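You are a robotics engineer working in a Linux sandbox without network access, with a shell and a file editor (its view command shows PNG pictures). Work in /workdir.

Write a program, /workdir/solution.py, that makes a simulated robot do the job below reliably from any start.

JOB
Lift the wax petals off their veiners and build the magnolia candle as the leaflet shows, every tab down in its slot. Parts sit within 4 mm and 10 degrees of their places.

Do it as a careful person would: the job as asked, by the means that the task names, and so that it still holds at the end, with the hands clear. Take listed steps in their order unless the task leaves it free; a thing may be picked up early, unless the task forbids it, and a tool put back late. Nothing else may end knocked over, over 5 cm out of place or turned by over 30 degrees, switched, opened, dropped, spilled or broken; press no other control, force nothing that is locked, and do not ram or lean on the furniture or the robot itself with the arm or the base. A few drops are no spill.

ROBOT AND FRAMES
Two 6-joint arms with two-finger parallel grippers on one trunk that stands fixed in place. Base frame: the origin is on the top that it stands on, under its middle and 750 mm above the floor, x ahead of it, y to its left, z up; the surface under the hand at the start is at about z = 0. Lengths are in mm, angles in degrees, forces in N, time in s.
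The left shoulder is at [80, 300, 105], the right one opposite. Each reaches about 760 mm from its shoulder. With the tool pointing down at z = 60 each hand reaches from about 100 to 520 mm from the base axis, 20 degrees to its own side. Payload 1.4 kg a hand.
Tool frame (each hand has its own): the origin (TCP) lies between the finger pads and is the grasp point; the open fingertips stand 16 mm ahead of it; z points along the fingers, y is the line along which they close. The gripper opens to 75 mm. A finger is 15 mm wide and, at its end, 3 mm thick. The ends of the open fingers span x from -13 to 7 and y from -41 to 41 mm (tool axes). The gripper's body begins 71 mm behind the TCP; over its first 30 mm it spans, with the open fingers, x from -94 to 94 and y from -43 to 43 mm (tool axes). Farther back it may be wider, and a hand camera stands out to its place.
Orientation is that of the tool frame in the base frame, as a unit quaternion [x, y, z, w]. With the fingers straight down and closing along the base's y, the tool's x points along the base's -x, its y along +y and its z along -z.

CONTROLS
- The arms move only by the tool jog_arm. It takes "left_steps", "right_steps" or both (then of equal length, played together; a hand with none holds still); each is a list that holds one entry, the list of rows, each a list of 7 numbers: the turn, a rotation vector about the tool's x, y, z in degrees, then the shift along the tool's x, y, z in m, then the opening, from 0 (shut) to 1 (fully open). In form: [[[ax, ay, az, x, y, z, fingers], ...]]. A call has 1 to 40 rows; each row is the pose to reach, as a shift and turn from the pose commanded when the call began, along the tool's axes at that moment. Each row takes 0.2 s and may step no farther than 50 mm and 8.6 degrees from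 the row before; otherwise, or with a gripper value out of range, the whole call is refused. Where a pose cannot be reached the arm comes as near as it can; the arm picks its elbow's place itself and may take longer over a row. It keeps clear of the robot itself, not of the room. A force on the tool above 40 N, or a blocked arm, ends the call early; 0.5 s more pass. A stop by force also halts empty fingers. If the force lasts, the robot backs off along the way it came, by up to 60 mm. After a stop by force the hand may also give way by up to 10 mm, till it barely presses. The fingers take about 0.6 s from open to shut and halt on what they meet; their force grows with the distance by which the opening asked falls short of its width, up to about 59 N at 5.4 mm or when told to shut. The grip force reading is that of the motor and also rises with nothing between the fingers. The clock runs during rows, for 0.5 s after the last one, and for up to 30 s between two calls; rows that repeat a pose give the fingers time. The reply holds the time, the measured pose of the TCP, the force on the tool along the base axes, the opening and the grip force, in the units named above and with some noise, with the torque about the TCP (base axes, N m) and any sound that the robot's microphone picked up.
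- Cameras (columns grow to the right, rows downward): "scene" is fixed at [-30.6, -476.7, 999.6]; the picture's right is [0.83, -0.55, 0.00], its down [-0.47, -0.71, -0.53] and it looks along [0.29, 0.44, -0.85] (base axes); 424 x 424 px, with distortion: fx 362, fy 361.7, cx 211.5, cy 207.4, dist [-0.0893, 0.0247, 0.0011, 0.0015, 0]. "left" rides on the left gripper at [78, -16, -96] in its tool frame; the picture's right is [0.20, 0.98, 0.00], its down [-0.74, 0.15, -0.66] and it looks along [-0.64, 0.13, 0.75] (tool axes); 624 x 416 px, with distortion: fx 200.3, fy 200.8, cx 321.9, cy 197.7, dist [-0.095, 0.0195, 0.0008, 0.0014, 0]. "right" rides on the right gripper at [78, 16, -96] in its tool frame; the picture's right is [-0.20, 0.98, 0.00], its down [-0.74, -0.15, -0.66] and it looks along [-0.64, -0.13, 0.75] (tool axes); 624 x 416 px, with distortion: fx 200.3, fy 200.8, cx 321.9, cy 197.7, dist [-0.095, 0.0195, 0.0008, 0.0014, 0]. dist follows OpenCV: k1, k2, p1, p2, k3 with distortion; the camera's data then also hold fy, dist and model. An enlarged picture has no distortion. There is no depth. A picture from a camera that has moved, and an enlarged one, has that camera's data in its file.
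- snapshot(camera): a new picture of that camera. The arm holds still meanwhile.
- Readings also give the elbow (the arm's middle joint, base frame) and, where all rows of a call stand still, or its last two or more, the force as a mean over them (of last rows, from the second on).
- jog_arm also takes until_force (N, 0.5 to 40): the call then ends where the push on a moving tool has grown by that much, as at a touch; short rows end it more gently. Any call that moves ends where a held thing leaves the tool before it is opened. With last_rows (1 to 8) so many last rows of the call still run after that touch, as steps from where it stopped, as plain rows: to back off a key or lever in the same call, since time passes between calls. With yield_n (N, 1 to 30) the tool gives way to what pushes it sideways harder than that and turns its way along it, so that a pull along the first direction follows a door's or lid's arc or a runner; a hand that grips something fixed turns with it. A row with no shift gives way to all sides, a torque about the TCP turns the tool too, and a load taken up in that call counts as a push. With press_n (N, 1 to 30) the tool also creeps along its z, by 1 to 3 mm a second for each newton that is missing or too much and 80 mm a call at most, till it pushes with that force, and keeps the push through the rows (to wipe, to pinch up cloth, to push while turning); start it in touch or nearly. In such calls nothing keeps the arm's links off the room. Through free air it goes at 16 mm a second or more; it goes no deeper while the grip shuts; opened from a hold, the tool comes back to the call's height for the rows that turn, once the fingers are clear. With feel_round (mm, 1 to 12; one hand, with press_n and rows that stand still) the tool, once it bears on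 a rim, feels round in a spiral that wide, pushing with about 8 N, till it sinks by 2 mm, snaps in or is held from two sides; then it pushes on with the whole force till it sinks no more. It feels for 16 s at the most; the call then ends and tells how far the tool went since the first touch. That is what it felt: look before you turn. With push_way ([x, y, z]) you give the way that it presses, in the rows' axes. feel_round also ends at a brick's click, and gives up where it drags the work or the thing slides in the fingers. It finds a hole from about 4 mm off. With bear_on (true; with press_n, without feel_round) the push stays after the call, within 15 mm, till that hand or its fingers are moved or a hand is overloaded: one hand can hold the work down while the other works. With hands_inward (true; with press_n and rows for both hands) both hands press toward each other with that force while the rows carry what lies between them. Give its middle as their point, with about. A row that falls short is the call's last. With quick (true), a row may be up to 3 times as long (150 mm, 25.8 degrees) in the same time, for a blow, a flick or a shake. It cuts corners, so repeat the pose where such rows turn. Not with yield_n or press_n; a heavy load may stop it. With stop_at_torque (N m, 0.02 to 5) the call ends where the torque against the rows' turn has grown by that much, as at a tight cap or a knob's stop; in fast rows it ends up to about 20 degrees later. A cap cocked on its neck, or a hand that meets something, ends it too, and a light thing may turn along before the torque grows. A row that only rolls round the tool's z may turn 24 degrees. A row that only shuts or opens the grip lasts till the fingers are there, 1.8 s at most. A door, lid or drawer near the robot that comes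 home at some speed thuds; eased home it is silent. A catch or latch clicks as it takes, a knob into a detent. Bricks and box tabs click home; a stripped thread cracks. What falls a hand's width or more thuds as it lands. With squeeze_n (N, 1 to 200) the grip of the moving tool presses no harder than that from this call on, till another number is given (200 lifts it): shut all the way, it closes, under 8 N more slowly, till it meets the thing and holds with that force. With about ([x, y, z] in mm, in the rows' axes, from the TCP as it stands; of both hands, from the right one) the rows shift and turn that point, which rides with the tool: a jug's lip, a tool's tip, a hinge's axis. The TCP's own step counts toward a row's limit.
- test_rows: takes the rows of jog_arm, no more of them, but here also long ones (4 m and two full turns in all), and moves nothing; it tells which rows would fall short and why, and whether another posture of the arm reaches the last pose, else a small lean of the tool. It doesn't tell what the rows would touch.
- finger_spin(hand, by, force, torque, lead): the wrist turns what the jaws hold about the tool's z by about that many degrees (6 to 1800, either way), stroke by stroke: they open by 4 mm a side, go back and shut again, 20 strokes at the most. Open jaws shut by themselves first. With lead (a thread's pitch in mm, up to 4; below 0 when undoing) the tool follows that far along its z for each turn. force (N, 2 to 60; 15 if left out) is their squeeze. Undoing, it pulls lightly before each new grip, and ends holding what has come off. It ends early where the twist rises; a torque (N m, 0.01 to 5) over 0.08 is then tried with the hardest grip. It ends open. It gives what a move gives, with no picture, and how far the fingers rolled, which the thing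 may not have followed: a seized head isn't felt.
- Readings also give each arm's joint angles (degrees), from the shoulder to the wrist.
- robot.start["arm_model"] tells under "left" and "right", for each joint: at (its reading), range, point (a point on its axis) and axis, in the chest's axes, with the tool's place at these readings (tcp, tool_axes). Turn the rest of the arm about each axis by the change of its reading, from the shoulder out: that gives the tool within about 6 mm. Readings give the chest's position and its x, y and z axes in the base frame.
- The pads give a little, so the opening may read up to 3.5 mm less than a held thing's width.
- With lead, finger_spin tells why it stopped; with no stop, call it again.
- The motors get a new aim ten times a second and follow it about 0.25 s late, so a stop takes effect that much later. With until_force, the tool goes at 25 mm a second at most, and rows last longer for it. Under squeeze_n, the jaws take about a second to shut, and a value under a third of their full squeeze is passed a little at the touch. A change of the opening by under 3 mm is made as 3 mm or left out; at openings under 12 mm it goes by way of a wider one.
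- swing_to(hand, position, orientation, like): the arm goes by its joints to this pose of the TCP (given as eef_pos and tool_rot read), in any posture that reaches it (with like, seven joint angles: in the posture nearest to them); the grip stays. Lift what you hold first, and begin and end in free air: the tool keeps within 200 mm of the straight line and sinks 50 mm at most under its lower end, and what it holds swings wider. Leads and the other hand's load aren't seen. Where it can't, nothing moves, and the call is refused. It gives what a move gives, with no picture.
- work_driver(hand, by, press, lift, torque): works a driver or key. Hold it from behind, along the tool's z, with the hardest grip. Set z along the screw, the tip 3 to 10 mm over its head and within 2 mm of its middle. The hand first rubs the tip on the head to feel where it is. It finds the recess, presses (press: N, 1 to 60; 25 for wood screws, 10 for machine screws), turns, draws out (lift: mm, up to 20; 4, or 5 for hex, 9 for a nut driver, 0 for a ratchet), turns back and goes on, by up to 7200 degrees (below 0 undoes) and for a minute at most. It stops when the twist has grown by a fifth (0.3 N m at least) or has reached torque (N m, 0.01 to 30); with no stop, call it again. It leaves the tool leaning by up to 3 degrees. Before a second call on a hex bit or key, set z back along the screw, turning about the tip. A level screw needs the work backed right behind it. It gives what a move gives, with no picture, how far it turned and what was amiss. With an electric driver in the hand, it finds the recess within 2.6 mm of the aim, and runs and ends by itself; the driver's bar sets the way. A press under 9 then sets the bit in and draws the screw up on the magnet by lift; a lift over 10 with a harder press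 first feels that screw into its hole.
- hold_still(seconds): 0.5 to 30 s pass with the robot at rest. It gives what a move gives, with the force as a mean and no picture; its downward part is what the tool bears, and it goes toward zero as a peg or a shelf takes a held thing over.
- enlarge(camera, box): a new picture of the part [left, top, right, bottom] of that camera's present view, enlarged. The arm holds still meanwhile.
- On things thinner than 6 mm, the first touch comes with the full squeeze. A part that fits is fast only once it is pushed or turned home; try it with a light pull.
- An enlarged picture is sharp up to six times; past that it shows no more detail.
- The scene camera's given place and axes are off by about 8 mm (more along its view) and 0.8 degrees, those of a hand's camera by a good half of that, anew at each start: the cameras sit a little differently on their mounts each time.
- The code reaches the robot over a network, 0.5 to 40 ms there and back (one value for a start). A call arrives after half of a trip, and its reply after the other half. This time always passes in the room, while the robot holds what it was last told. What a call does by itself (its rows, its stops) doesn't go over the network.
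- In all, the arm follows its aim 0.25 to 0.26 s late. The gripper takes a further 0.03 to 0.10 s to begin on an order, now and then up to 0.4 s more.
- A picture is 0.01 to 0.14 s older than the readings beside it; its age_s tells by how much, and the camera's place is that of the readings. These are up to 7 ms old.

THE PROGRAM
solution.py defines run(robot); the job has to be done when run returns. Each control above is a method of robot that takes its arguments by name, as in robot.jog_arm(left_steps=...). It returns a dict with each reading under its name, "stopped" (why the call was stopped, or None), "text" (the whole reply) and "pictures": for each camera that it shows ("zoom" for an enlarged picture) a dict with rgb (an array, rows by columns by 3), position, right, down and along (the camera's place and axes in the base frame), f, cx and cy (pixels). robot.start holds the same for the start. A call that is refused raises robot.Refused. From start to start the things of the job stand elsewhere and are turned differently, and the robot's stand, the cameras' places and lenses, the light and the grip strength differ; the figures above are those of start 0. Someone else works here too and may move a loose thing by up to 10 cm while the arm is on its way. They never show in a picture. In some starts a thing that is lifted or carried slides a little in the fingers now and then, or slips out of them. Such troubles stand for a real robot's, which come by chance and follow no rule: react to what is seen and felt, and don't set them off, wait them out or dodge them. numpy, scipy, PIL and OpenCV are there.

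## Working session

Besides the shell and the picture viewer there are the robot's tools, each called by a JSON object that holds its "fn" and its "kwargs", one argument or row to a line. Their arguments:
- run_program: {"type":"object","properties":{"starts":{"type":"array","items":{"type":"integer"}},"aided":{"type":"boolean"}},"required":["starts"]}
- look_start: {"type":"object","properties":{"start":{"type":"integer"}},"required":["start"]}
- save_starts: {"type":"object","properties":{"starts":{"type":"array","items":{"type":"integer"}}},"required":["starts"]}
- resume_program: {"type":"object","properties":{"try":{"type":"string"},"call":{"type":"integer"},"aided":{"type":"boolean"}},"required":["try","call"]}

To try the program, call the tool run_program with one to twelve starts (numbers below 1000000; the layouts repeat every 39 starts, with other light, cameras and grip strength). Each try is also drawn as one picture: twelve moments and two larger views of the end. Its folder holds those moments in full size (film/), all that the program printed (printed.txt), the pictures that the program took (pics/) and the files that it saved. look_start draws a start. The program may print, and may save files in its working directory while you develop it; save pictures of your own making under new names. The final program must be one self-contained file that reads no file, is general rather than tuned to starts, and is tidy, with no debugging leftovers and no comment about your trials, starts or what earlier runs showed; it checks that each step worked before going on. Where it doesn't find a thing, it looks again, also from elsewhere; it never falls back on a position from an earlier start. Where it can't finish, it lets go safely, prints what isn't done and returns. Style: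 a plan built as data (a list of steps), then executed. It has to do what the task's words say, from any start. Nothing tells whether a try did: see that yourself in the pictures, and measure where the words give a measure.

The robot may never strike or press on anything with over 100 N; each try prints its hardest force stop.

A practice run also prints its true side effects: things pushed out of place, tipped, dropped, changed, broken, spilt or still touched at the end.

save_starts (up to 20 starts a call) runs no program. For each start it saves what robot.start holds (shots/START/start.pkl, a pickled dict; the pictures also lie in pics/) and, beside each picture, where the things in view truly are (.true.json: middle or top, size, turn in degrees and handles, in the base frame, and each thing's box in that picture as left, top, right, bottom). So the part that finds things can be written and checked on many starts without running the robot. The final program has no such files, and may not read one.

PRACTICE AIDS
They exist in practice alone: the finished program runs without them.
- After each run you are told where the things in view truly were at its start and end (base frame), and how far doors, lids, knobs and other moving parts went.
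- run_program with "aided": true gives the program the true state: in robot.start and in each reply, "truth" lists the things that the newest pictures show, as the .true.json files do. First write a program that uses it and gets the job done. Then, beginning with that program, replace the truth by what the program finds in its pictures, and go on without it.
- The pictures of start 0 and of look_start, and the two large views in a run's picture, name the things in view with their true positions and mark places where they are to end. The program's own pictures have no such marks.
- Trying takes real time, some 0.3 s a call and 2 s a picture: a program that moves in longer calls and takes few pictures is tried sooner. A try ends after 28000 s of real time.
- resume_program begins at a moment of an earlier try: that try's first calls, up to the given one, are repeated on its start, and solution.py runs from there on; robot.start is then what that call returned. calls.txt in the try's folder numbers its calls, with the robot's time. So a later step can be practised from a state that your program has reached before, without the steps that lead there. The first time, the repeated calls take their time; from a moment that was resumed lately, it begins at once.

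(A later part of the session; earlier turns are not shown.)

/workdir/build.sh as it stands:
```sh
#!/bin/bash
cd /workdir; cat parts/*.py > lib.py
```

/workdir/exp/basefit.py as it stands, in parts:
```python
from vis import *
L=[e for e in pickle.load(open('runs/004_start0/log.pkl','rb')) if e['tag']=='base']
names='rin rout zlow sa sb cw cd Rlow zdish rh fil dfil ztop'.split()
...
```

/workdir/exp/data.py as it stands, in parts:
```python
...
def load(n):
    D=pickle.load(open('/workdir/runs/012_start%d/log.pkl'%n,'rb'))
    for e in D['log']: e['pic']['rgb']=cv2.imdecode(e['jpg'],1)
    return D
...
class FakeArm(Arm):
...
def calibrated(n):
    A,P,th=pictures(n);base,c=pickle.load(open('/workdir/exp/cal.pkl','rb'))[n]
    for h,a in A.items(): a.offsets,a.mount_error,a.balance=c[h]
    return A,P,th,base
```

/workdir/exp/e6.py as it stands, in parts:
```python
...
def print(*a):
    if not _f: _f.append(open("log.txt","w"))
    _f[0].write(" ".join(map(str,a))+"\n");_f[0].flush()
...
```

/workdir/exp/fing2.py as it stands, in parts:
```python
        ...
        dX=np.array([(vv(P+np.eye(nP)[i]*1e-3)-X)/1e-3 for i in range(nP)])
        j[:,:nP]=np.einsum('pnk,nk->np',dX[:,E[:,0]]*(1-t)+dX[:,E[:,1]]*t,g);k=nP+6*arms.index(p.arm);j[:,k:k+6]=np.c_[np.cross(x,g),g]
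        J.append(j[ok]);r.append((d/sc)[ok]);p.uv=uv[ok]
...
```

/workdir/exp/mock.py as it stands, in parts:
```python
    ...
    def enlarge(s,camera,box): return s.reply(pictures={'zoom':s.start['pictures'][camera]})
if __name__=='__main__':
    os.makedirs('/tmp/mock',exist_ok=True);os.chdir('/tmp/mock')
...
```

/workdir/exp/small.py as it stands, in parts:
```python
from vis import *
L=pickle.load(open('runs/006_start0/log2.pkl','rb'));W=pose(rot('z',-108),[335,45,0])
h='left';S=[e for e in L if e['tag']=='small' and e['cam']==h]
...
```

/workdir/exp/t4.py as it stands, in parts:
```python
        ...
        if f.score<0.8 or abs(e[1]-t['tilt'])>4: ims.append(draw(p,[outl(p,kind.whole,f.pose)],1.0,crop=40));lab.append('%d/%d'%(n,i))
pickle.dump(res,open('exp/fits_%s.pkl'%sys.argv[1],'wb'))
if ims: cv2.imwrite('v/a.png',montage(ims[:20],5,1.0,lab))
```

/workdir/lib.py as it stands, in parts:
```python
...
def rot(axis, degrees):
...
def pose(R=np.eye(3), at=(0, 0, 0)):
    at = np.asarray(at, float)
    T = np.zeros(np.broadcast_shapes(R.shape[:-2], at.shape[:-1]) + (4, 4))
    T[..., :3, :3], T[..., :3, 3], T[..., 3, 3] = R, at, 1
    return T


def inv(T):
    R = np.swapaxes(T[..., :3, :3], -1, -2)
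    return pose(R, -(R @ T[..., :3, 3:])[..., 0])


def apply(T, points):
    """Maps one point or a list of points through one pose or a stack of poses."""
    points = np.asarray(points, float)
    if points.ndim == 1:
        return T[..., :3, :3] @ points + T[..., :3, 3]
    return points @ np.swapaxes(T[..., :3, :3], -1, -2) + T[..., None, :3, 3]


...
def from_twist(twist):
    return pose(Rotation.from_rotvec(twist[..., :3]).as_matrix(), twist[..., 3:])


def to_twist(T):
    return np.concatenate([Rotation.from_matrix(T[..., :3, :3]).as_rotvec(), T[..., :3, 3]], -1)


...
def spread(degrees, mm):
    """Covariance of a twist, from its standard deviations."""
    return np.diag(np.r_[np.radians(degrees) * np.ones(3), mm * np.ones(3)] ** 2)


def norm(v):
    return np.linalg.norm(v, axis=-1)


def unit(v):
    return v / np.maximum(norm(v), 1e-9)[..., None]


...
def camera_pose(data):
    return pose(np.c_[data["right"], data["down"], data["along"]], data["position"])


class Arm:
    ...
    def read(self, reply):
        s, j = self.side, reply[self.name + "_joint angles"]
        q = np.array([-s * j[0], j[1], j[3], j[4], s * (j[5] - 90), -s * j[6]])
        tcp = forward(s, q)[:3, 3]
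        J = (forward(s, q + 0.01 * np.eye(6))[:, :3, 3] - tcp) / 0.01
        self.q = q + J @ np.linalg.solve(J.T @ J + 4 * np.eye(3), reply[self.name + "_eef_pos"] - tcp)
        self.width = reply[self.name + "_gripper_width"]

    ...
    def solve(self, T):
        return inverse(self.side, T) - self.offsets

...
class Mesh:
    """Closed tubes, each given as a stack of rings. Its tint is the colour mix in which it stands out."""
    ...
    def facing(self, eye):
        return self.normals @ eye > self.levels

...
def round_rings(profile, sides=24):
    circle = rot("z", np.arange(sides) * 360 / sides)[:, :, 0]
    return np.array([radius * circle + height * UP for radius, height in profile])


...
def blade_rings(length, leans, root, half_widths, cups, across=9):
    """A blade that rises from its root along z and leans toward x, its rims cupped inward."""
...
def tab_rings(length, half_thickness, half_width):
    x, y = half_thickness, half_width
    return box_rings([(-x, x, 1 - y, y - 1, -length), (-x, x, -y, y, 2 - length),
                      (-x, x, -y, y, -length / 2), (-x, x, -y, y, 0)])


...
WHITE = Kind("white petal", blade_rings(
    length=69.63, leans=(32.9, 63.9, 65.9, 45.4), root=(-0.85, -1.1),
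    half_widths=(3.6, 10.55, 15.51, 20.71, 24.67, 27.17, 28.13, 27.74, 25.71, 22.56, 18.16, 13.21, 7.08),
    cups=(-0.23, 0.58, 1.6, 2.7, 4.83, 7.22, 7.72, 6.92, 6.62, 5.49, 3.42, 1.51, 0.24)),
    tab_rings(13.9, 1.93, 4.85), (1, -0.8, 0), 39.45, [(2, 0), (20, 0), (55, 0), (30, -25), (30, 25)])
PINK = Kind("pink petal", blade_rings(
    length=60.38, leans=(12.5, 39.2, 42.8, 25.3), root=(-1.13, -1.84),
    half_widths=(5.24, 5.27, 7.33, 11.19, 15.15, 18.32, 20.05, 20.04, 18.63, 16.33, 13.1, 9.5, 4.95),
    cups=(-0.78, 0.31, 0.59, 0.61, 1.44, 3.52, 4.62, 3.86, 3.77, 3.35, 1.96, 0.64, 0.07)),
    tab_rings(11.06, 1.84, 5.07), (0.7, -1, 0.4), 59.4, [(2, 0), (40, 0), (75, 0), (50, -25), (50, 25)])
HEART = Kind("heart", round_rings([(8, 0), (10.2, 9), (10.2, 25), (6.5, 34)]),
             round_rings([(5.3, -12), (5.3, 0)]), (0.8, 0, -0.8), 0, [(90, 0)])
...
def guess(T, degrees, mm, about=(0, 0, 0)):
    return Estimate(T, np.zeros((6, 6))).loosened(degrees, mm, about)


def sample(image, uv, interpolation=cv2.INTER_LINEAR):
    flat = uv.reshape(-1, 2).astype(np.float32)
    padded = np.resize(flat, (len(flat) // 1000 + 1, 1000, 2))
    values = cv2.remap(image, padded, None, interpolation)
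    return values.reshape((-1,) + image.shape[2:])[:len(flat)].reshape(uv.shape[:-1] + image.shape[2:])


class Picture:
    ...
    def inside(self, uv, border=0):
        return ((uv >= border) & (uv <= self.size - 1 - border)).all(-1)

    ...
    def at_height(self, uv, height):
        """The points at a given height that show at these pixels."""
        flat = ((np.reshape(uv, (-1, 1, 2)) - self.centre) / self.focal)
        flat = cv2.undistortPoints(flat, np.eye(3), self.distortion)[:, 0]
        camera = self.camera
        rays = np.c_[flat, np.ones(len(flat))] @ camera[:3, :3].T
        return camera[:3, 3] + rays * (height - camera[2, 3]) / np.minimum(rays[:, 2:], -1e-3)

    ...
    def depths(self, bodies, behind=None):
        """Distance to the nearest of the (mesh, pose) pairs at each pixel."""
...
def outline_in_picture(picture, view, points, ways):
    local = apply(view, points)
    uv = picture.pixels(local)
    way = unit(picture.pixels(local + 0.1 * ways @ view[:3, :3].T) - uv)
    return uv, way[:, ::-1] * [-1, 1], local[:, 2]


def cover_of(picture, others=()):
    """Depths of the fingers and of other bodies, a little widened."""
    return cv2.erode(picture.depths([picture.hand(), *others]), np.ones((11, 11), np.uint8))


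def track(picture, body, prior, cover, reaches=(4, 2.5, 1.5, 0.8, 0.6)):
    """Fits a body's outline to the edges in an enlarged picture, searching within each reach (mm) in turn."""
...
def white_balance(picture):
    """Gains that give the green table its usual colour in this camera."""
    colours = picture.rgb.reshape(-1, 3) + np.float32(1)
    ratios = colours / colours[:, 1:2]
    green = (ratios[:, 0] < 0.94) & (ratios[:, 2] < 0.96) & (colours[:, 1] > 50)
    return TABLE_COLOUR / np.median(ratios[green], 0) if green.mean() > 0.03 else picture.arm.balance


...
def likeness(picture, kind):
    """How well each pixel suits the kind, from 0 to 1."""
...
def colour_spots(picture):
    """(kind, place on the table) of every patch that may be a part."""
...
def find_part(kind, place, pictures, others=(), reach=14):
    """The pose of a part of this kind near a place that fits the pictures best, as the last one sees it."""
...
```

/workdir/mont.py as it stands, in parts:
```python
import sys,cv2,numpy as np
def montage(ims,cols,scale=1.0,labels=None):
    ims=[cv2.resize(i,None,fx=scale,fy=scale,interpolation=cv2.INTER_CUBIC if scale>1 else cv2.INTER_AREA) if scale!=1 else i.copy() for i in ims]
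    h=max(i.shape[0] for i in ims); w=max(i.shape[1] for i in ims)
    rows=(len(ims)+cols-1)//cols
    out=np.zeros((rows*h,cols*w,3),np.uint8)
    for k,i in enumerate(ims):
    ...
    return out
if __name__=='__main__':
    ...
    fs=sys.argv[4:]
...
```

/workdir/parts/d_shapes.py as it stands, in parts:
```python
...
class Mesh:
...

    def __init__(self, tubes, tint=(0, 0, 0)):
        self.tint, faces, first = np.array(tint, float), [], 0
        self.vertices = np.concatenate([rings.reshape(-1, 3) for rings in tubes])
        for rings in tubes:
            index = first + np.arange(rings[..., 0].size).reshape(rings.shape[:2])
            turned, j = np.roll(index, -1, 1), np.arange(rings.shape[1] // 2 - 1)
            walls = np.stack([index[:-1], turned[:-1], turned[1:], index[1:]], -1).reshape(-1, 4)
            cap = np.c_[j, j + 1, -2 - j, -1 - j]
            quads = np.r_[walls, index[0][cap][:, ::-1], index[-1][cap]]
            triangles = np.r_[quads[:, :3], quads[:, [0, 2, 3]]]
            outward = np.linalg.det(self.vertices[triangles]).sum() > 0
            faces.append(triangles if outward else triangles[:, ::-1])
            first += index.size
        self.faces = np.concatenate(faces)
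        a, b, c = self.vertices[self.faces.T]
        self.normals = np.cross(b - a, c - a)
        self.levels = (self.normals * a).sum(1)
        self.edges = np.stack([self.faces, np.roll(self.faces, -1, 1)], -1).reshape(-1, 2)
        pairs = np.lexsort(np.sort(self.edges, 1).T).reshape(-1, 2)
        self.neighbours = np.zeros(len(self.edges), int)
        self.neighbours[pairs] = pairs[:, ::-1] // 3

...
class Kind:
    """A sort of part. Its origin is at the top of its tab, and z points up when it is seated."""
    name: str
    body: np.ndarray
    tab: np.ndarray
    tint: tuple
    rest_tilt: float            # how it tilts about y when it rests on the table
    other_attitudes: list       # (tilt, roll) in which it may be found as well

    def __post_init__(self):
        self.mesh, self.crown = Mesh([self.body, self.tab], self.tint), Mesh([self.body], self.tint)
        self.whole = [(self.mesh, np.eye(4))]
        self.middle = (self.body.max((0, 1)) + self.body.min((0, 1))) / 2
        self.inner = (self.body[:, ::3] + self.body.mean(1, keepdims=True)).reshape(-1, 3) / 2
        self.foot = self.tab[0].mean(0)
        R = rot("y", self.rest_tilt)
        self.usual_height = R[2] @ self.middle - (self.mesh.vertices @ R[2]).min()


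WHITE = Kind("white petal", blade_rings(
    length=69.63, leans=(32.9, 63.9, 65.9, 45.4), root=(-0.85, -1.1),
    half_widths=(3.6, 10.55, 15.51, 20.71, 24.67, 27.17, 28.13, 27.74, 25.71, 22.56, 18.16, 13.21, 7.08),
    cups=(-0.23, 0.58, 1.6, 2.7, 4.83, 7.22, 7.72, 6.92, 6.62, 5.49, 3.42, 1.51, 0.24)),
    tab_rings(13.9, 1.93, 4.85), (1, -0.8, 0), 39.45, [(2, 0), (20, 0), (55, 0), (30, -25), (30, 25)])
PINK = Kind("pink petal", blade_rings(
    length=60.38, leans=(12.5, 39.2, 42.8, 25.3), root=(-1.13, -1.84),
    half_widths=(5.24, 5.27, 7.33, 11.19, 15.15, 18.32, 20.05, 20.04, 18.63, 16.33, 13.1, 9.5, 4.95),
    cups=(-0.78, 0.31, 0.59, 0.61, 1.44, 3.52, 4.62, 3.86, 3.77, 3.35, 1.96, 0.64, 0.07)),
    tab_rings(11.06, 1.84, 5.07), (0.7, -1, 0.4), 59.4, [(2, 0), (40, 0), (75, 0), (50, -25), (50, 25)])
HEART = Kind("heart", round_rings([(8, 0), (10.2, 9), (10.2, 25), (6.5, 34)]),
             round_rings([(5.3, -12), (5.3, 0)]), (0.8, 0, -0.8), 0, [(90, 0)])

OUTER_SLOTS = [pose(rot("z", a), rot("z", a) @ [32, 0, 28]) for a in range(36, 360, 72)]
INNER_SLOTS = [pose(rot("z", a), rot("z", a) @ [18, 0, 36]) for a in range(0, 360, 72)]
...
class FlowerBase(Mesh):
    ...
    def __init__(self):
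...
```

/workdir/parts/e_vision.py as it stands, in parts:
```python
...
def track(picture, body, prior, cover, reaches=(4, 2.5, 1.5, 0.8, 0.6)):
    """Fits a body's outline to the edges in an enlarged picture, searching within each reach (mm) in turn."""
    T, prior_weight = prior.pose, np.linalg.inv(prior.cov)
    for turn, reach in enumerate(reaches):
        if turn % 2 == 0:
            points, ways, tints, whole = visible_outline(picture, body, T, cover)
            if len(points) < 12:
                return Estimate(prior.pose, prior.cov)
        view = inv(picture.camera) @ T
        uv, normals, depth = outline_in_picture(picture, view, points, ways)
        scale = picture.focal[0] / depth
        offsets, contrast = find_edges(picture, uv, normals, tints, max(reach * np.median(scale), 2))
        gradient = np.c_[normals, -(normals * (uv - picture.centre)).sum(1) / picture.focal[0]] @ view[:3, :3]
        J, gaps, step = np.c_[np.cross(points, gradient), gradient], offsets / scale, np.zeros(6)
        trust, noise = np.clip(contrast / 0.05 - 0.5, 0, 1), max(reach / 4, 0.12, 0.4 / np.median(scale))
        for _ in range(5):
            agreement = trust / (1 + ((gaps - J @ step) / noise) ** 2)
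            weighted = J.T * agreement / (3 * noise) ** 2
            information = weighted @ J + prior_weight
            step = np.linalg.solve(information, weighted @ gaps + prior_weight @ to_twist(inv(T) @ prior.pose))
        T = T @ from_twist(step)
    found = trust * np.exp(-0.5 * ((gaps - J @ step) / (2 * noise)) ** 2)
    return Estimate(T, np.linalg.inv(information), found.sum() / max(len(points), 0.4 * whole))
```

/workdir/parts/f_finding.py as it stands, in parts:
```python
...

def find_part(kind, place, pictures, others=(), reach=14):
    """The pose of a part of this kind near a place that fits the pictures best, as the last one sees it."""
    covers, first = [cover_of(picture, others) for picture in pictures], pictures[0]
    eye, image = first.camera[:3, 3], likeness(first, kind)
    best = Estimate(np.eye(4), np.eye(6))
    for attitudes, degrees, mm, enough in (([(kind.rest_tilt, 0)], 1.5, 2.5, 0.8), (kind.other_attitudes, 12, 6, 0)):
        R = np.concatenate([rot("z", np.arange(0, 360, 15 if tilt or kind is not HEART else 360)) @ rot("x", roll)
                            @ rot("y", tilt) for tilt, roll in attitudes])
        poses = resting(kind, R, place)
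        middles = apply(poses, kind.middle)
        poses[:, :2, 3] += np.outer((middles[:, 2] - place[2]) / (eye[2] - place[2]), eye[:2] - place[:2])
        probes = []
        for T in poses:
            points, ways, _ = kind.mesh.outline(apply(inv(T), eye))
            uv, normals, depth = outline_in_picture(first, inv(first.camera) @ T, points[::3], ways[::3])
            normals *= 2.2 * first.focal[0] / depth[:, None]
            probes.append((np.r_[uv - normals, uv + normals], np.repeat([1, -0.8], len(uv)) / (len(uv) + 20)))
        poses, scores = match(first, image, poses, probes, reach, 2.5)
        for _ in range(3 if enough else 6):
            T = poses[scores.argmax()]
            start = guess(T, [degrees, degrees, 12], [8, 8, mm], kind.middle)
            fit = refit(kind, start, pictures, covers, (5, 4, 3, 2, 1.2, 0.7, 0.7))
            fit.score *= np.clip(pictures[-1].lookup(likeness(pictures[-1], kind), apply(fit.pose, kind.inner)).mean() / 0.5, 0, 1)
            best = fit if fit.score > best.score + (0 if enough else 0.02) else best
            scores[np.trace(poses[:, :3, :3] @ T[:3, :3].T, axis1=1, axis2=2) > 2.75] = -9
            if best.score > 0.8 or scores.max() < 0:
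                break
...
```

View /workdir/v/a.png

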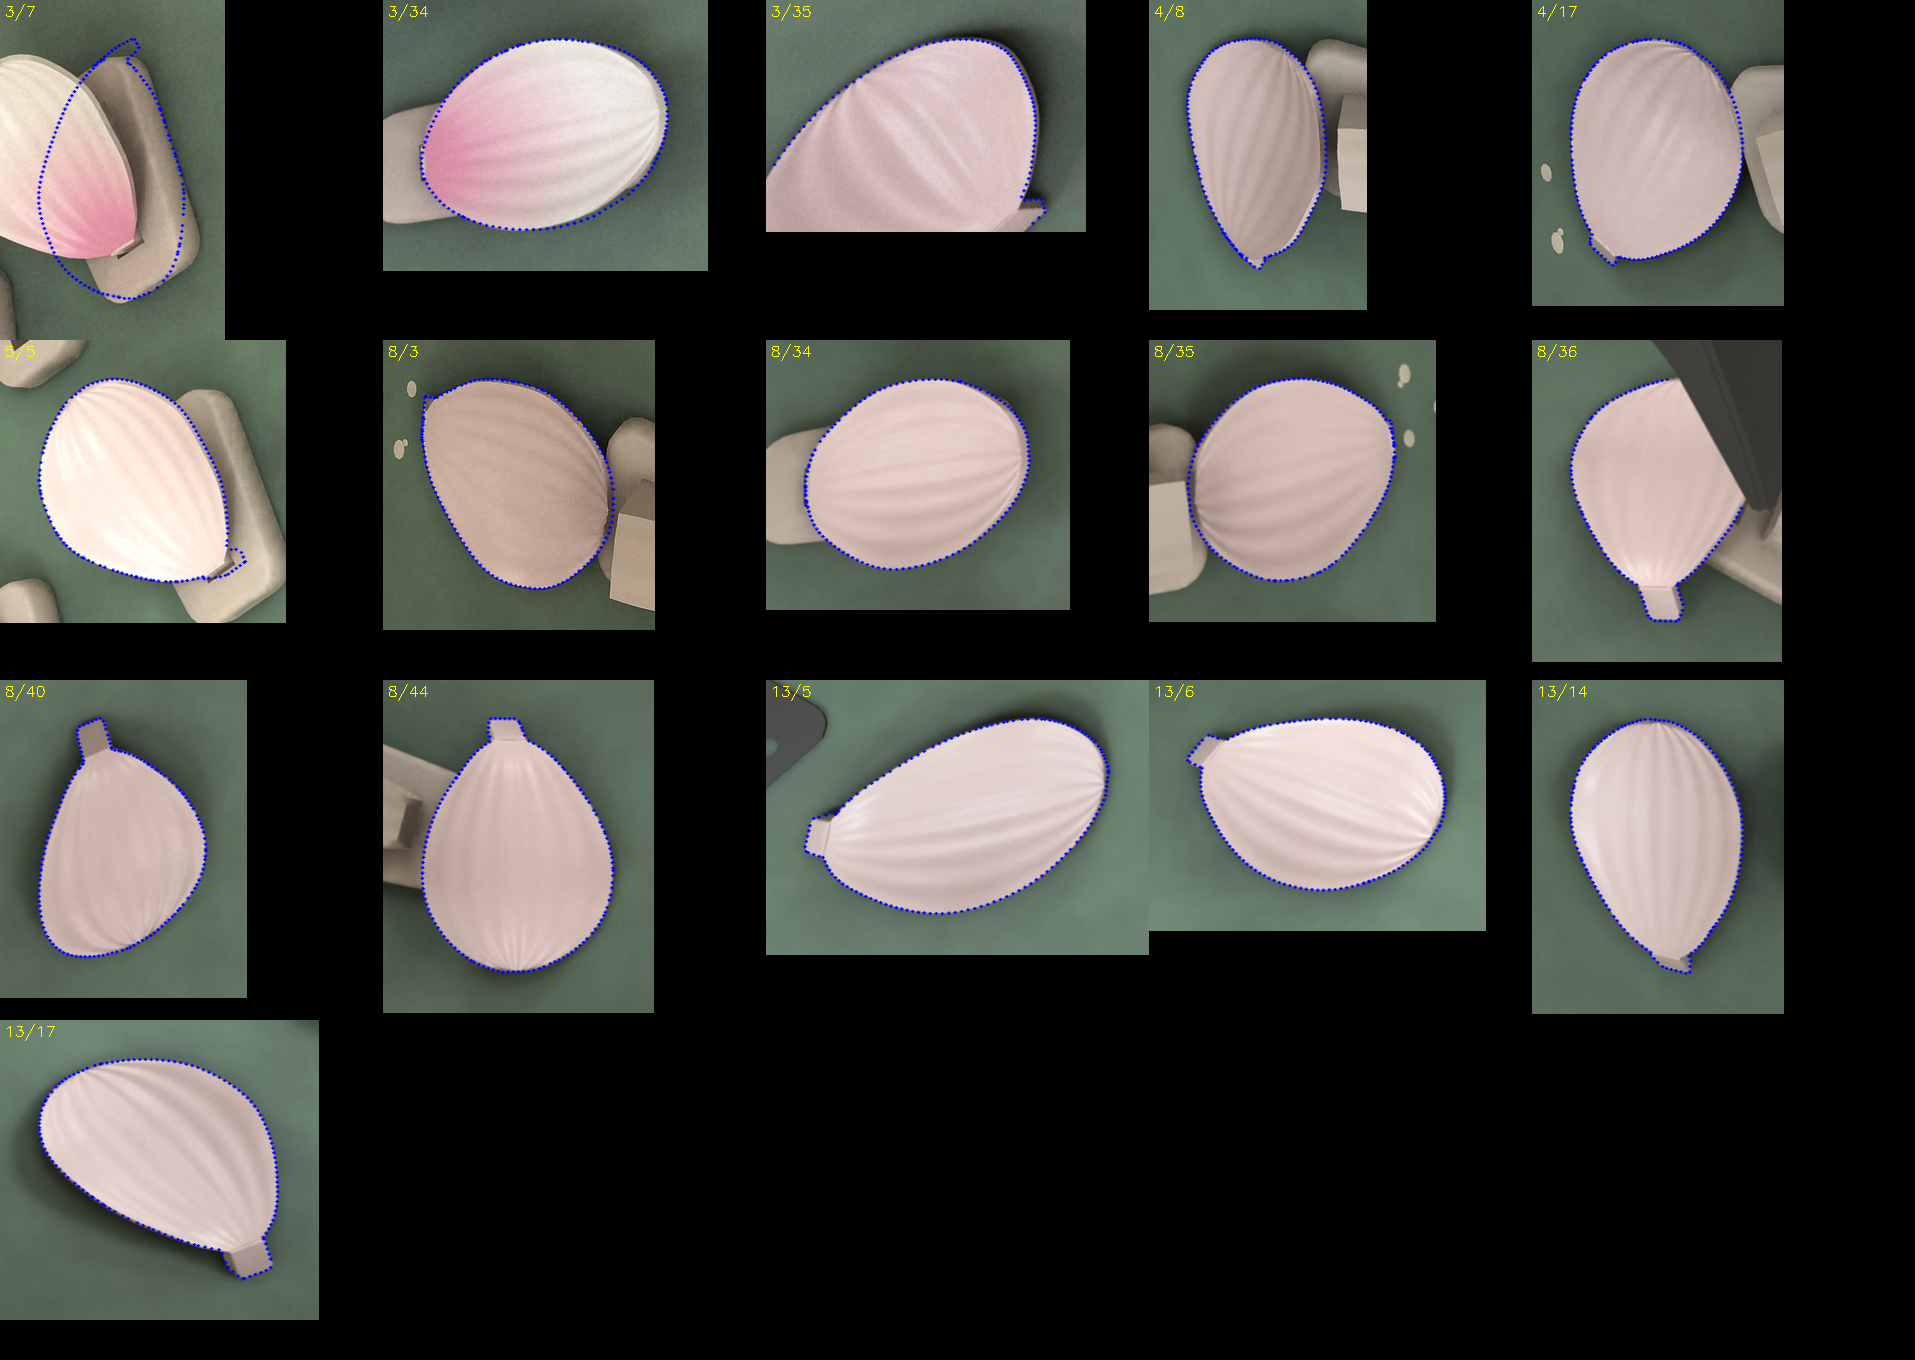

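```bash
cd /workdir; python3 exp/t4.py ph | awk '{ if ($3<0.8 || $3=="no") print }'; cp v/a.png v/b.png; cat > exp/shapefit.py <<'E'
from data import *
import lib
class Fixed(Picture):
    camera=None
def fixed(data,cam,h='left'):
    a=FakeArm(h,np.eye(4));a.q=np.zeros(6);a.width=75;p=Fixed(a,data);p.camera=cam;a.balance=white_balance(p);return p
def params(name):
    if name=='white': return np.r_[69.63,32.9,63.9,65.9,45.4,-0.85,-1.1,13.9,1.93,4.85,(3.6, 10.55, 15.51, 20.71, 24.67, 27.17, 28.13, 27.74, 25.71, 22.56, 18.16, 13.21, 7.08),(-0.23, 0.58, 1.6, 2.7, 4.83, 7.22, 7.72, 6.92, 6.62, 5.49, 3.42, 1.51, 0.24)]
    if name=='pink': return np.r_[60.38,12.5,39.2,42.8,25.3,-1.13,-1.84,11.06,1.84,5.07,(5.24, 5.27, 7.33, 11.19, 15.15, 18.32, 20.05, 20.04, 18.63, 16.33, 13.1, 9.5, 4.95),(-0.78, 0.31, 0.59, 0.61, 1.44, 3.52, 4.62, 3.86, 3.77, 3.35, 1.96, 0.64, 0.07)]
    return np.r_[8,10.2,10.2,6.5,5.3,9,25,34,12,5.0]
def tubes(name,P):
    if name=='heart': return [round_rings([(P[0],0),(P[1],P[5]),(P[2],P[6]),(P[3],P[7])]),round_rings([(P[9],-P[8]),(P[4],1-P[8]),(P[4],0)])]
    return [blade_rings(P[0],P[1:5],P[5:7],P[10:23],P[23:36]),tab_rings(*P[7:10])]
def views(name):
    V=[];kind={'white':WHITE,'pink':PINK,'heart':HEART}[name];cache={}
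    for n,i,nm,T,sc,t in pickle.load(open('exp/fits_%s.pkl'%('w' if name=='white' else 'ph'),'rb')):
        if nm==kind.name and sc>0.6:
            if n not in cache: cache={n:calibrated(n)}
            p=cache[n][1][i];p.T=T;p.cover=cover_of(p);p.lying=t['tilt'] in(39,59,0);p.group=None;p.slack=(.5,1.5);V.append(p)
    if name!='heart':
        W=pose(rot('z',-108),[335,45,0]);truth={'pinkA':[242,24,10],'pinkB':[338,-51,10],'whiteA':[193,114,10],'whiteB':[463,111,10]};last={}
        for e in pickle.load(open('runs/006_start0/log2.pkl','rb')):
            if e['tag']=='base': Tb=e['T']
            elif e['tag'].startswith(name):
                p=fixed(e['pic'],W@inv(Tb));p.arm.tool=lambda q:pose(at=[0,0,5000]);p.cover=p.depths([])
                f=track(p,kind.whole,guess(last[e['tag']],1,1),p.cover) if e['tag'] in last else find_part(kind,np.array(truth[e['tag']],float),[p],reach=20)
                if f.score>.6: last.setdefault(e['tag'],f.pose);p.T=last[e['tag']];p.lying=True;p.group=e['tag'];p.slack=(.1,.15);V.append(p)
    else:
        for e in pickle.load(open('runs/004_start0/log.pkl','rb'))[28:31]:
            p=fixed(e['pic'],camera_pose(e['pic']));p.arm.tool=lambda q:pose(at=[0,0,5000]);p.cover=p.depths([])
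            s=colour_spots(p);m=likeness(p,HEART)>.5;X=p.at_height(np.argwhere(m).mean(0)[::-1],28)[0]
            f=track(p,kind.whole,guess(pose(at=X-[0,0,16]),4,10),p.cover,(6,5,4,3,2,1,1));print(f.score);p.T=f.pose;p.lying=False;p.group=None;p.slack=(5,10);V.append(p)
    return V,kind
def sil(m,eye):
    front=m.facing(eye);E=m.edges[np.repeat(front,3)&~front[m.neighbours]];s,e=m.vertices[E.T]
    L=np.cumsum(norm(np.cross(e-s,unit(s-eye))));sh=np.interp(np.arange(.3,L[-1],1.),np.r_[0,L],np.arange(len(s)+1));k=sh.astype(int);return E[k],(sh-k)[:,None]
def fit(name,V,kind,tint=None,reaches=(1.5,1.5,1.2,1.2,1,1,1,1)):
    P0=params(name);P=P0.copy();nP=len(P)
    sig=np.r_[3,6,6,6,6,.5,.5,1,.3,.3,np.ones(13)*2,np.ones(13)*1.5] if name!='heart' else np.ones(nP)*2
    groups={};
    for k,p in enumerate(V): p.g=p.group or k;groups.setdefault(p.g,p.T.copy());p.D=np.eye(4)
    G=list(groups);N=nP+6*len(G)+6*len(V);vv=lambda P:np.concatenate([t.reshape(-1,3) for t in tubes(name,P)])
    for reach in reaches:
        m=Mesh(tubes(name,P),kind.tint if tint is None else tint);X=m.vertices;dX=np.array([(vv(P+np.eye(nP)[i]*1e-3)-X)/1e-3 for i in range(nP)]);B=[]
        A=np.zeros((N,N));b=np.zeros(N);A[:nP,:nP]=np.diag(1/sig**2);b[:nP]=(P0-P)/sig**2
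        for i,p in enumerate(V):
            T=groups[p.g]@p.D;view=inv(p.camera)@T;E,t=sil(m,inv(view)[:3,3]);x=X[E[:,0]]*(1-t)+X[E[:,1]]*t
            uv,nr,dep=outline_in_picture(p,view,x,unit(X[E[:,1]]-X[E[:,0]]));own=p.depths([(m,T)]);sc=p.focal[0]/dep
            ok=(sample(own,uv+2.5*nr,0)>5000)&p.inside(uv,4)&(sample(p.cover,uv,0)>dep)
            d,w=lib.find_edges(p,uv,nr,np.tile(m.tint,(len(uv),1)),reach*np.median(sc));p.w=np.median(w[ok]);o=sample(p.rgb,uv+(reach+.5)*sc[:,None]*nr)*p.arm.balance;ok&=(w>0.03)&(o[:,0]<.95*o[:,1])
            g=np.c_[nr,-(nr*(uv-p.centre)).sum(1)/p.focal[0]]@view[:3,:3];jt=np.c_[np.cross(x,g),g]
            kg=nP+6*G.index(p.g);kv=nP+6*len(G)+6*i;idx=np.r_[:nP,kg:kg+6,kv:kv+6]
            B.append((idx,np.c_[np.einsum('pnk,nk->np',dX[:,E[:,0]]*(1-t)+dX[:,E[:,1]]*t,g),jt,jt][ok],(d/sc)[ok]));p.uv=uv[ok]
            W=np.linalg.inv(spread(*p.slack));A[kv:kv+6,kv:kv+6]+=W;b[kv:kv+6]-=W@to_twist(p.D)
        nb=len(tubes(name,P)[0].reshape(-1,3))
        for g_,T in groups.items():
            if not [p for p in V if p.g==g_][0].lying: continue
            Y=apply(T,X);k=nP+6*G.index(g_);g=T[2,:3]
            for sl in ((slice(0,nb),slice(nb,None)) if name!='heart' else (slice(nb,None),)):
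                i=np.arange(len(X))[sl][Y[sl,2].argmin()];j=np.zeros(N);j[:nP]=dX[:,i]@g;j[k:k+6]=np.r_[np.cross(X[i],g),g];A+=np.outer(j,j)*25;b-=j*Y[i,2]*25
            if name=='heart':
                for c in(0,1): j=np.zeros(N);j[k:k+3]=np.cross([0,0,1],T[c,:3]);A+=np.outer(j,j)*1e5;b-=j*T[c,2]*1e5
        A+=np.eye(N)*1e-3;s=np.zeros(N)
        for k in range(5):
            A2=A.copy();b2=b.copy();R=[]
            for idx,J,r0 in B:
                r=r0-J@s[idx];w=1/(1+(r/.2)**2)/.4**2;A2[np.ix_(idx,idx)]+=J.T@(J*w[:,None]);b2[idx]+=J.T@(w*r0);R.append(r)
            s=np.linalg.solve(A2,b2)
        P=P+s[:nP]
        for i,g_ in enumerate(G): groups[g_]=groups[g_]@from_twist(s[nP+6*i:][:6])
        for i,p in enumerate(V): p.D=p.D@from_twist(s[nP+6*len(G)+6*i:][:6])
    r=abs(np.concatenate(R));dd=np.array([(groups[p.g]@p.D)[2,3]-groups[p.g][2,3] for p in V if p.lying and p.group is None]);d2=np.array([norm(p.D[:3,3]) for p in V if p.group]+[0])
    print('res 50/90/98%%: %s  dz %.2f+-%.2f  close %.2f  contrast %.2f'%(np.percentile(r,[50,90,98])*100,dd.mean(),dd.std(),d2.mean(),np.median([p.w for p in V])))
    return P,groups
def variant(a,c,lum=0):
    def find_edges(picture, uv, normals, tints, reach):
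        step = max(0.5, reach / 14)
        offsets = step * np.arange(-int(reach / step) - 4, int(reach / step) + 5)
        line = uv[:, None] + offsets[:, None] * normals[:, None]
        aside = (normals[:, None, ::-1] * [1, -1]) * max(1.0, step)
        colours = sum(sample(picture.rgb, line + k * aside).astype(np.float32) for k in (-1, 0, 1)) * picture.arm.balance/3
        profile = (colours * tints[:, None]).sum(2) / (a*colours.mean(2)+(1-a)*colours.mean((1, 2))[:, None] + c)
        fall = -gaussian_filter1d(profile, max(0.8 / step, 0.8), axis=1, order=1) * max(2 / step, 2)
        k = (fall * np.exp(-0.35 * (offsets / reach) ** 2))[:, 3:-3].argmax(1) + 3
        before, peak, after = (fall[np.arange(len(k)), k + i] for i in (-1, 0, 1))
        between = np.clip(0.5 * (before - after) / np.minimum(before - 2 * peak + after, -1e-9), -1, 1)
        return offsets[k] + step * between, peak * (peak >= np.maximum(before, after))
    return find_edges
if __name__=='__main__':
    name=sys.argv[1];V,kind=views(name);print(len(V))
    for a,c,tint in {'white':[(0,20,(1,-.8,0)),(.6,20,(1,-.8,0)),(1,40,(1,-.8,0)),(1,40,(1,-.9,0)),(1,40,(1,-1.1,.3))],'pink':[(0,20,None),(.6,20,None),(1,40,None),(1,40,(1,-.85,0)),(1,40,(1,-1.1,.3))],'heart':[(0,20,None),(.6,20,None),(1,40,None)]}[name]:
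        lib.find_edges=variant(a,c);print(a,c,tint,end=' ');P,g=fit(name,V,kind,tint);print('   ',P[:10],P[16:18])
E
python3 exp/shapefit.py white > /tmp/w.txt 2>&1 & python3 exp/shapefit.py pink; python3 exp/shapefit.py heart; wait; cat /tmp/w.txt
```

```text
3 4 0.60 yaw   78/  79 tilt  62.9/59 roll  -5.4 low  6.0 0.23s
3 19 0.31 yaw   -0/ -85 tilt  -0.0/ 0 roll   0.0 low  0.1 0.12s
4 2 0.73 yaw   85/  86 tilt  59.7/59 roll   0.9 low -1.7 0.23s
4 5 0.72 yaw   79/  84 tilt  60.3/59 roll  -5.4 low  0.1 0.23s
4 31 0.76 yaw   86/  86 tilt  60.1/59 roll   0.8 low -2.9 0.24s
4 32 0.70 yaw   40/  40 tilt  61.9/59 roll   1.7 low -2.9 0.25s
4 35 0.14 yaw    0/ -82 tilt  -0.5/ 0 roll   0.7 low  0.3 0.12s
4 40 0.60 yaw -120/-119 tilt  58.9/59 roll  -1.1 low -2.5 0.25s
4 41 0.78 yaw   39/  40 tilt  60.5/59 roll   0.1 low -2.8 0.24s
5 9 0.67 yaw  116/ 121 tilt  59.2/59 roll  -6.0 low  2.8 0.23s
5 10 0.32 yaw   -1/ -33 tilt  -0.2/ 0 roll  -0.2 low -0.2 0.12s
5 16 0.24 yaw   -0/ -33 tilt   0.1/ 0 roll   0.2 low  0.0 0.12s
8 11 0.37 yaw   -3/-159 tilt   0.5/ 0 roll   0.3 low -0.0 0.13s
10 1 0.57 yaw  142/ 142 tilt  59.5/59 roll  -0.7 low  0.1 0.23s
10 7 0.70 yaw  -23/ -26 tilt  60.8/59 roll   3.9 low -1.8 0.24s
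10 8 0.49 yaw  -69/ -70 tilt  60.1/59 roll   0.7 low -0.3 0.24s
10 9 0.29 yaw   -1/ 101 tilt  -0.6/ 0 roll  -0.0 low  0.3 0.12s
10 20 0.77 yaw  -41/ -42 tilt  59.9/59 roll   0.5 low -2.2 0.24s
10 35 0.78 yaw  -67/ -70 tilt  61.0/59 roll   5.3 low -5.5 0.24s
13 2 0.70 yaw -111/-111 tilt  59.2/59 roll   0.8 low -0.5 0.23s
13 3 0.30 yaw    2/-150 tilt   0.3/ 0 roll   0.3 low  0.1 0.12s
13 7 0.74 yaw -138/-137 tilt  59.0/59 roll  -0.3 low  1.0 0.24s
13 18 0.36 yaw   -1/-150 tilt  -0.2/ 0 roll   0.2 low -0.2 0.12s
13 36 0.76 yaw -136/-137 tilt  59.7/59 roll   1.4 low -1.8 0.24s
13 37 0.71 yaw   28/  28 tilt  59.2/59 roll   0.7 low -2.5 0.24s
13 41 0.73 yaw -159/-163 tilt  44.0/45 roll   0.2 low -1.4 0.24s
13 42 0.74 yaw  155/ 153 tilt  58.3/59 roll   1.7 low -4.7 0.24s
13 43 0.77 yaw   28/  28 tilt  60.4/59 roll  -0.6 low  1.3 0.24s
102
0 20 None res 50/90/98%: [ 3.09 11.65 36.44]  dz 0.42+-1.43  close 0.08  contrast 0.27
    [59.95 11.93 38.05 45.26 26.12 -1.21 -2.56 12.16  1.77  4.91] [19.87 19.86]
0.6 20 None res 50/90/98%: [ 3.25 11.23 22.19]  dz 0.97+-1.46  close 0.08  contrast 0.22
    [60.13 11.98 38.27 44.   27.8  -1.39 -2.72 12.23  1.77  5.  ] [19.95 19.95]
1 40 None res 50/90/98%: [ 3.63 12.32 24.21]  dz 1.19+-1.44  close 0.08  contrast 0.18
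    [60.03 12.45 37.91 43.76 29.48 -1.49 -2.56 12.23  1.78  5.05] [20.   19.99]
1 40 (1, -0.85, 0) res 50/90/98%: [ 3.64 12.29 24.18]  dz 1.28+-1.45  close 0.08  contrast 0.21
    [59.97 13.42 38.09 43.89 27.9  -1.54 -2.49 12.26  1.78  5.06] [20.01 19.99]
1 40 (1, -1.1, 0.3) res 50/90/98%: [ 3.51 12.22 23.15]  dz 1.21+-1.47  close 0.08  contrast 0.23
    [59.93 13.05 38.13 44.04 28.1  -1.5  -2.75 12.55  1.78  5.05] [20.01 19.98]
0.6978155276492034
0.6471619285085658
0.6329256992359074
3
0 20 None res 50/90/98%: [ 2.95 13.98 35.51]  dz nan+-nan  close 0.00  contrast 0.39
    [ 9.55 11.25 11.19  6.59  6.09  6.42 26.03 32.06 12.69  5.09] []
0.6 20 None res 50/90/98%: [ 2.9  13.47 32.14]  dz nan+-nan  close 0.00  contrast 0.39
    [ 9.51 11.22 11.2   6.47  6.07  6.46 25.97 32.2  12.66  5.  ] []
1 40 None res 50/90/98%: [ 3.59 13.84 29.26]  dz nan+-nan  close 0.00  contrast 0.34
    [ 9.67 11.23 11.18  6.6   6.07  6.31 25.83 32.14 12.35  6.12] []
71
0 20 (1, -0.8, 0) res 50/90/98%: [ 3.36 11.79 26.75]  dz 0.19+-1.44  close 0.14  contrast 0.23
    [69.68 31.09 63.27 67.12 46.1  -0.74 -1.19 13.51  1.81  4.92] [28.08 27.71]
0.6 20 (1, -0.8, 0) res 50/90/98%: [ 3.36 10.71 18.27]  dz 0.65+-1.42  close 0.14  contrast 0.17
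    [69.74 31.25 64.05 66.35 46.62 -0.8  -1.24 13.56  1.83  4.99] [28.14 27.78]
1 40 (1, -0.8, 0) res 50/90/98%: [ 3.63 11.61 19.74]  dz 0.96+-1.39  close 0.15  contrast 0.12
    [69.8  30.99 64.17 66.3  47.   -0.82 -1.26 13.58  1.85  5.03] [28.17 27.81]
1 40 (1, -0.9, 0) res 50/90/98%: [ 3.93 12.29 20.42]  dz 1.08+-1.36  close 0.15  contrast 0.11
    [69.82 31.25 63.76 66.23 47.08 -0.85 -1.35 13.62  1.85  5.06] [28.19 27.83]
1 40 (1, -1.1, 0.3) res 50/90/98%: [ 3.56 11.37 19.47]  dz 0.89+-1.44  close 0.14  contrast 0.14
    [69.8  31.19 63.9  66.37 46.87 -0.82 -1.27 13.57  1.84  5.02] [28.17 27.81]/workdir/exp/shapefit.py:73: RuntimeWarning: Mean of empty slice.
  print('res 50/90/98%%: %s  dz %.2f+-%.2f  close %.2f  contrast %.2f'%(np.percentile(r,[50,90,98])*100,dd.mean(),dd.std(),d2.mean(),np.median([p.w for p in V])))
numpy/_core/_methods.py:144: RuntimeWarning: invalid value encountered in scalar divide
  ret = ret.dtype.type(ret / rcount)
numpy/_core/_methods.py:222: RuntimeWarning: Degrees of freedom <= 0 for slice
  ret = _var(a, axis=axis, dtype=dtype, out=out, ddof=ddof,
numpy/_core/_methods.py:180: RuntimeWarning: invalid value encountered in divide
  arrmean = um.true_divide(arrmean, div, out=arrmean,
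numpy/_core/_methods.py:214: RuntimeWarning: invalid value encountered in scalar divide
  ret = ret.dtype.type(ret / rcount)
```

```bash
cd /workdir; python3 - <<'E'
s=open('parts/e_vision.py').read()
s=s.replace('''    colours = sum(sample(picture.rgb, line + k * aside).astype(np.float32) for k in (-1, 0, 1)) * picture.arm.balance
    profile = (colours * tints[:, None]).sum(2) / (colours.mean((1, 2))[:, None] + 60)
''','''    colours = sum(sample(picture.rgb, line + k * aside) * picture.arm.balance for k in (-1, 0, 1)) / 3
    light = colours.mean(2)
    profile = (colours * tints[:, None]).sum(2) / (0.6 * light + 0.4 * light.mean(1, keepdims=True) + 20)
''').replace("contrast / 0.05 - 0.5","contrast / 0.04 - 0.5")
open('parts/e_vision.py','w').write(s)
s=open('parts/d_shapes.py').read()
s=s.replace('''round_rings([(8, 0), (10.2, 9), (10.2, 25), (6.5, 34)]),
             round_rings([(5.3, -12), (5.3, 0)])''','''round_rings([(8.9, 0), (10.5, 6), (10.5, 24.3), (6.1, 30.1)]),
             round_rings([(4.7, -12), (5.7, -11), (5.7, 0)])''')
open('parts/d_shapes.py','w').write(s)
s=open('exp/shapefit.py').read()
s=s.replace("np.r_[8,10.2,10.2,6.5,5.3,9,25,34,12,5.0]","np.r_[8.9,10.5,10.5,6.1,5.7,6,24.3,30.1,12,4.7]").replace("sc>0.6","sc>0.4")
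s=s[:s.index("if __name__")]+'''if __name__=='__main__':
    name=sys.argv[1];V,kind=views(name);print(len(V));P,g=fit(name,V,kind,reaches=(1.5,)*5+(1,)*7);print(name,np.round(P,2).tolist())
    print(np.median([Rotation.from_matrix(g[p.g][:3,:3]).as_euler('ZYX',degrees=True)[1] for p in V if p.lying]))
    X=np.concatenate([t.reshape(-1,3) for t in tubes(name,P)]);print(X.min(0),X.max(0))
'''
open('exp/shapefit.py','w').write(s)
E
./build.sh; python3 exp/shapefit.py white > /tmp/w.txt 2>&1 & python3 exp/t4.py ph | awk '/ 0 roll/';  python3 exp/shapefit.py pink; python3 exp/shapefit.py heart; wait; cat /tmp/w.txt
```

```text
3 19 0.40 yaw    3/ -85 tilt   0.2/ 0 roll  -0.4 low  0.4 0.12s
4 35 0.34 yaw   -0/ -82 tilt  -0.0/ 0 roll  -0.6 low  0.3 0.12s
5 10 0.36 yaw    3/ -33 tilt   0.2/ 0 roll   0.4 low  0.8 0.12s
5 16 0.34 yaw   -2/ -33 tilt   0.4/ 0 roll   0.2 low  0.2 0.11s
8 11 0.43 yaw   -0/-159 tilt  -0.3/ 0 roll  -0.2 low  0.4 0.11s
10 9 0.37 yaw    0/ 101 tilt  -0.2/ 0 roll   0.2 low  0.4 0.12s
13 3 0.32 yaw   -1/-150 tilt  -0.2/ 0 roll  -0.1 low -0.1 0.11s
13 18 0.39 yaw   -1/-150 tilt  -0.3/ 0 roll   0.1 low -0.0 0.12s
106
res 50/90/98%: [ 3.25 11.56 22.5 ]  dz 0.93+-1.43  close 0.08  contrast 0.22
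pink [59.82, 13.23, 38.2, 43.88, 27.68, -1.28, -2.84, 12.6, 1.77, 5.0, 5.21, 5.41, 7.56, 11.36, 15.21, 18.3, 19.97, 19.94, 18.48, 16.15, 12.91, 9.47, 5.13, -1.15, -0.06, 0.1, 0.01, 0.82, 2.85, 3.92, 3.24, 3.32, 3.03, 1.8, 0.68, 0.16]
59.81191698736253
[ -2.7  -20.15 -12.6 ] [34.59 20.15 45.55]
0.9270430364561142
0.905694017510245
0.9378581516287242
5
res 50/90/98%: [ 3.95 20.72 47.13]  dz 0.16+-0.73  close 0.00  contrast 0.38
heart [9.46, 10.92, 10.91, 6.43, 5.94, 5.72, 25.11, 31.11, 12.95, 4.7]
0.025315463347026203
[-10.92 -10.92 -12.95] [10.92 10.92 31.11]
75
res 50/90/98%: [ 3.32 10.82 19.2 ]  dz 0.65+-1.42  close 0.14  contrast 0.17
white [69.76, 31.23, 64.03, 66.33, 46.54, -0.8, -1.27, 13.54, 1.83, 4.99, 3.17, 10.23, 15.3, 20.57, 24.58, 27.13, 28.14, 27.78, 25.75, 22.61, 18.19, 13.35, 7.33, -0.1, 0.52, 1.52, 2.57, 4.69, 7.1, 7.65, 6.87, 6.56, 5.46, 3.41, 1.55, 0.31]
39.38677576135628
[ -2.04 -28.14 -13.54] [58.7  28.14 35.37]
```

```bash
cd /workdir; python3 - <<'E'
s=open('parts/d_shapes.py').read()
a=s.index("WHITE = Kind");b=s.index("OUTER_SLOTS")
s=s[:a]+'''WHITE = Kind("white petal", blade_rings(
    length=69.76, leans=(31.23, 64.03, 66.33, 46.54), root=(-0.8, -1.27),
    half_widths=(3.17, 10.23, 15.3, 20.57, 24.58, 27.13, 28.14, 27.78, 25.75, 22.61, 18.19, 13.35, 7.33),
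    cups=(-0.1, 0.52, 1.52, 2.57, 4.69, 7.1, 7.65, 6.87, 6.56, 5.46, 3.41, 1.55, 0.31)),
    tab_rings(13.54, 1.83, 5.0), (1, -0.8, 0), 39.4, [(2, 0), (20, 0), (55, 0), (30, -30), (30, 30)])
PINK = Kind("pink petal", blade_rings(
    length=59.82, leans=(13.23, 38.2, 43.88, 27.68), root=(-1.28, -2.84),
    half_widths=(5.21, 5.41, 7.56, 11.36, 15.21, 18.3, 19.97, 19.94, 18.48, 16.15, 12.91, 9.47, 5.13),
    cups=(-1.15, -0.06, 0.1, 0.01, 0.82, 2.85, 3.92, 3.24, 3.32, 3.03, 1.8, 0.68, 0.16)),
    tab_rings(12.6, 1.77, 5.0), (0.7, -1, 0.4), 59.8, [(2, 0), (40, 0), (75, 0), (50, -30), (50, 30)])
HEART = Kind("heart", round_rings([(9.3, 0), (10.7, 5.7), (10.7, 24.8), (6.3, 30.7)]),
             round_rings([(4.7, -12.7), (5.8, -11.7), (5.8, 0)]), (0.8, 0, -0.8), 0, [(90, 0)], roughness=0.3)

'''+s[b:]
s=s.replace('''    def __init__(self, tubes, tint=(0, 0, 0)):
        self.tint, faces, first = np.array(tint, float), [], 0
''','''    def __init__(self, tubes, tint=(0, 0, 0), roughness=0.12):
        self.tint, self.roughness, faces, first = np.array(tint, float), roughness, [], 0
''').replace('''may be found as well

    def __post_init__(self):
        self.mesh, self.crown = Mesh([self.body, self.tab], self.tint), Mesh([self.body], self.tint)
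''','''may be found as well
    roughness: float = 0.12     # how far its real outline strays from this model

    def __post_init__(self):
        self.mesh = Mesh([self.body, self.tab], self.tint, self.roughness)
        self.crown = Mesh([self.body], self.tint, self.roughness)
''')
open('parts/d_shapes.py','w').write(s)
s=open('parts/e_vision.py').read()
s=s.replace("max(reach / 4, 0.12, 0.4 / np.median(scale))","max(reach / 4, body[0][0].roughness, 0.4 / np.median(scale))")
open('parts/e_vision.py','w').write(s)
s=open('parts/f_finding.py').read()
s=s.replace("others=(), reach=14)","others=(), reach=27)").replace("poses, probes, reach, 2.5)","poses, probes, reach, 3)").replace("3 if enough else 6","3 if enough else 9")
open('parts/f_finding.py','w').write(s)
E
sed -i 's/,reach=20//' exp/t4.py; ./build.sh; python3 exp/t4.py w | awk '$3<0.8' ; cp v/a.png v/b.png; python3 exp/t4.py ph | awk '$3<0.8'
```

```text
3 7 0.68 yaw    4/   3 tilt   3.0/ 2 roll   0.4 low  7.1 0.33s
3 34 0.49 yaw  -63/   3 tilt   4.9/ 2 roll  -0.5 low  4.6 0.32s
3 43 0.77 yaw   -8/  -7 tilt   2.8/ 2 roll  -0.2 low  6.7 0.33s
4 13 0.78 yaw   -5/  -4 tilt   2.8/ 2 roll   0.2 low  5.4 0.34s
5 5 0.68 yaw    3/   2 tilt   3.4/ 2 roll   0.3 low  7.3 0.34s
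5 33 0.77 yaw    1/   2 tilt   1.8/ 2 roll  -0.2 low  3.4 0.35s
8 5 0.70 yaw    1/   0 tilt   3.3/ 2 roll   0.3 low  6.7 0.33s
8 34 0.72 yaw    2/   0 tilt   2.3/ 2 roll   0.2 low  4.1 0.33s
8 35 0.74 yaw -180/-178 tilt  27.6/28 roll  -1.9 low -0.6 0.33s
3 19 0.51 yaw    3/ -85 tilt   0.0/ 0 roll   0.1 low  0.3 0.17s
4 35 0.40 yaw   -0/ -82 tilt  -0.1/ 0 roll  -0.1 low  0.2 0.17s
4 40 0.79 yaw -120/-119 tilt  59.6/59 roll  -0.4 low -0.3 0.33s
5 10 0.54 yaw    1/ -33 tilt   0.1/ 0 roll   0.0 low  0.4 0.17s
5 16 0.53 yaw    1/ -33 tilt   0.0/ 0 roll   0.0 low  0.4 0.17s
8 11 0.54 yaw   -0/-159 tilt   0.0/ 0 roll  -0.2 low  0.1 0.17s
10 9 0.47 yaw   -1/ 101 tilt  -0.1/ 0 roll  -0.1 low  0.5 0.17s
13 2 0.79 yaw -109/-111 tilt  59.9/59 roll   3.3 low  4.4 0.30s
13 3 0.48 yaw   -0/-150 tilt   0.3/ 0 roll  -0.2 low  0.3 0.17s
13 18 0.53 yaw   -0/-150 tilt   0.4/ 0 roll   0.0 low  0.5 0.17s
13 37 0.76 yaw   28/  28 tilt  59.2/59 roll  -0.4 low  0.3 0.30s
13 43 0.70 yaw   29/  28 tilt  60.3/59 roll   1.4 low  4.1 0.30s
```

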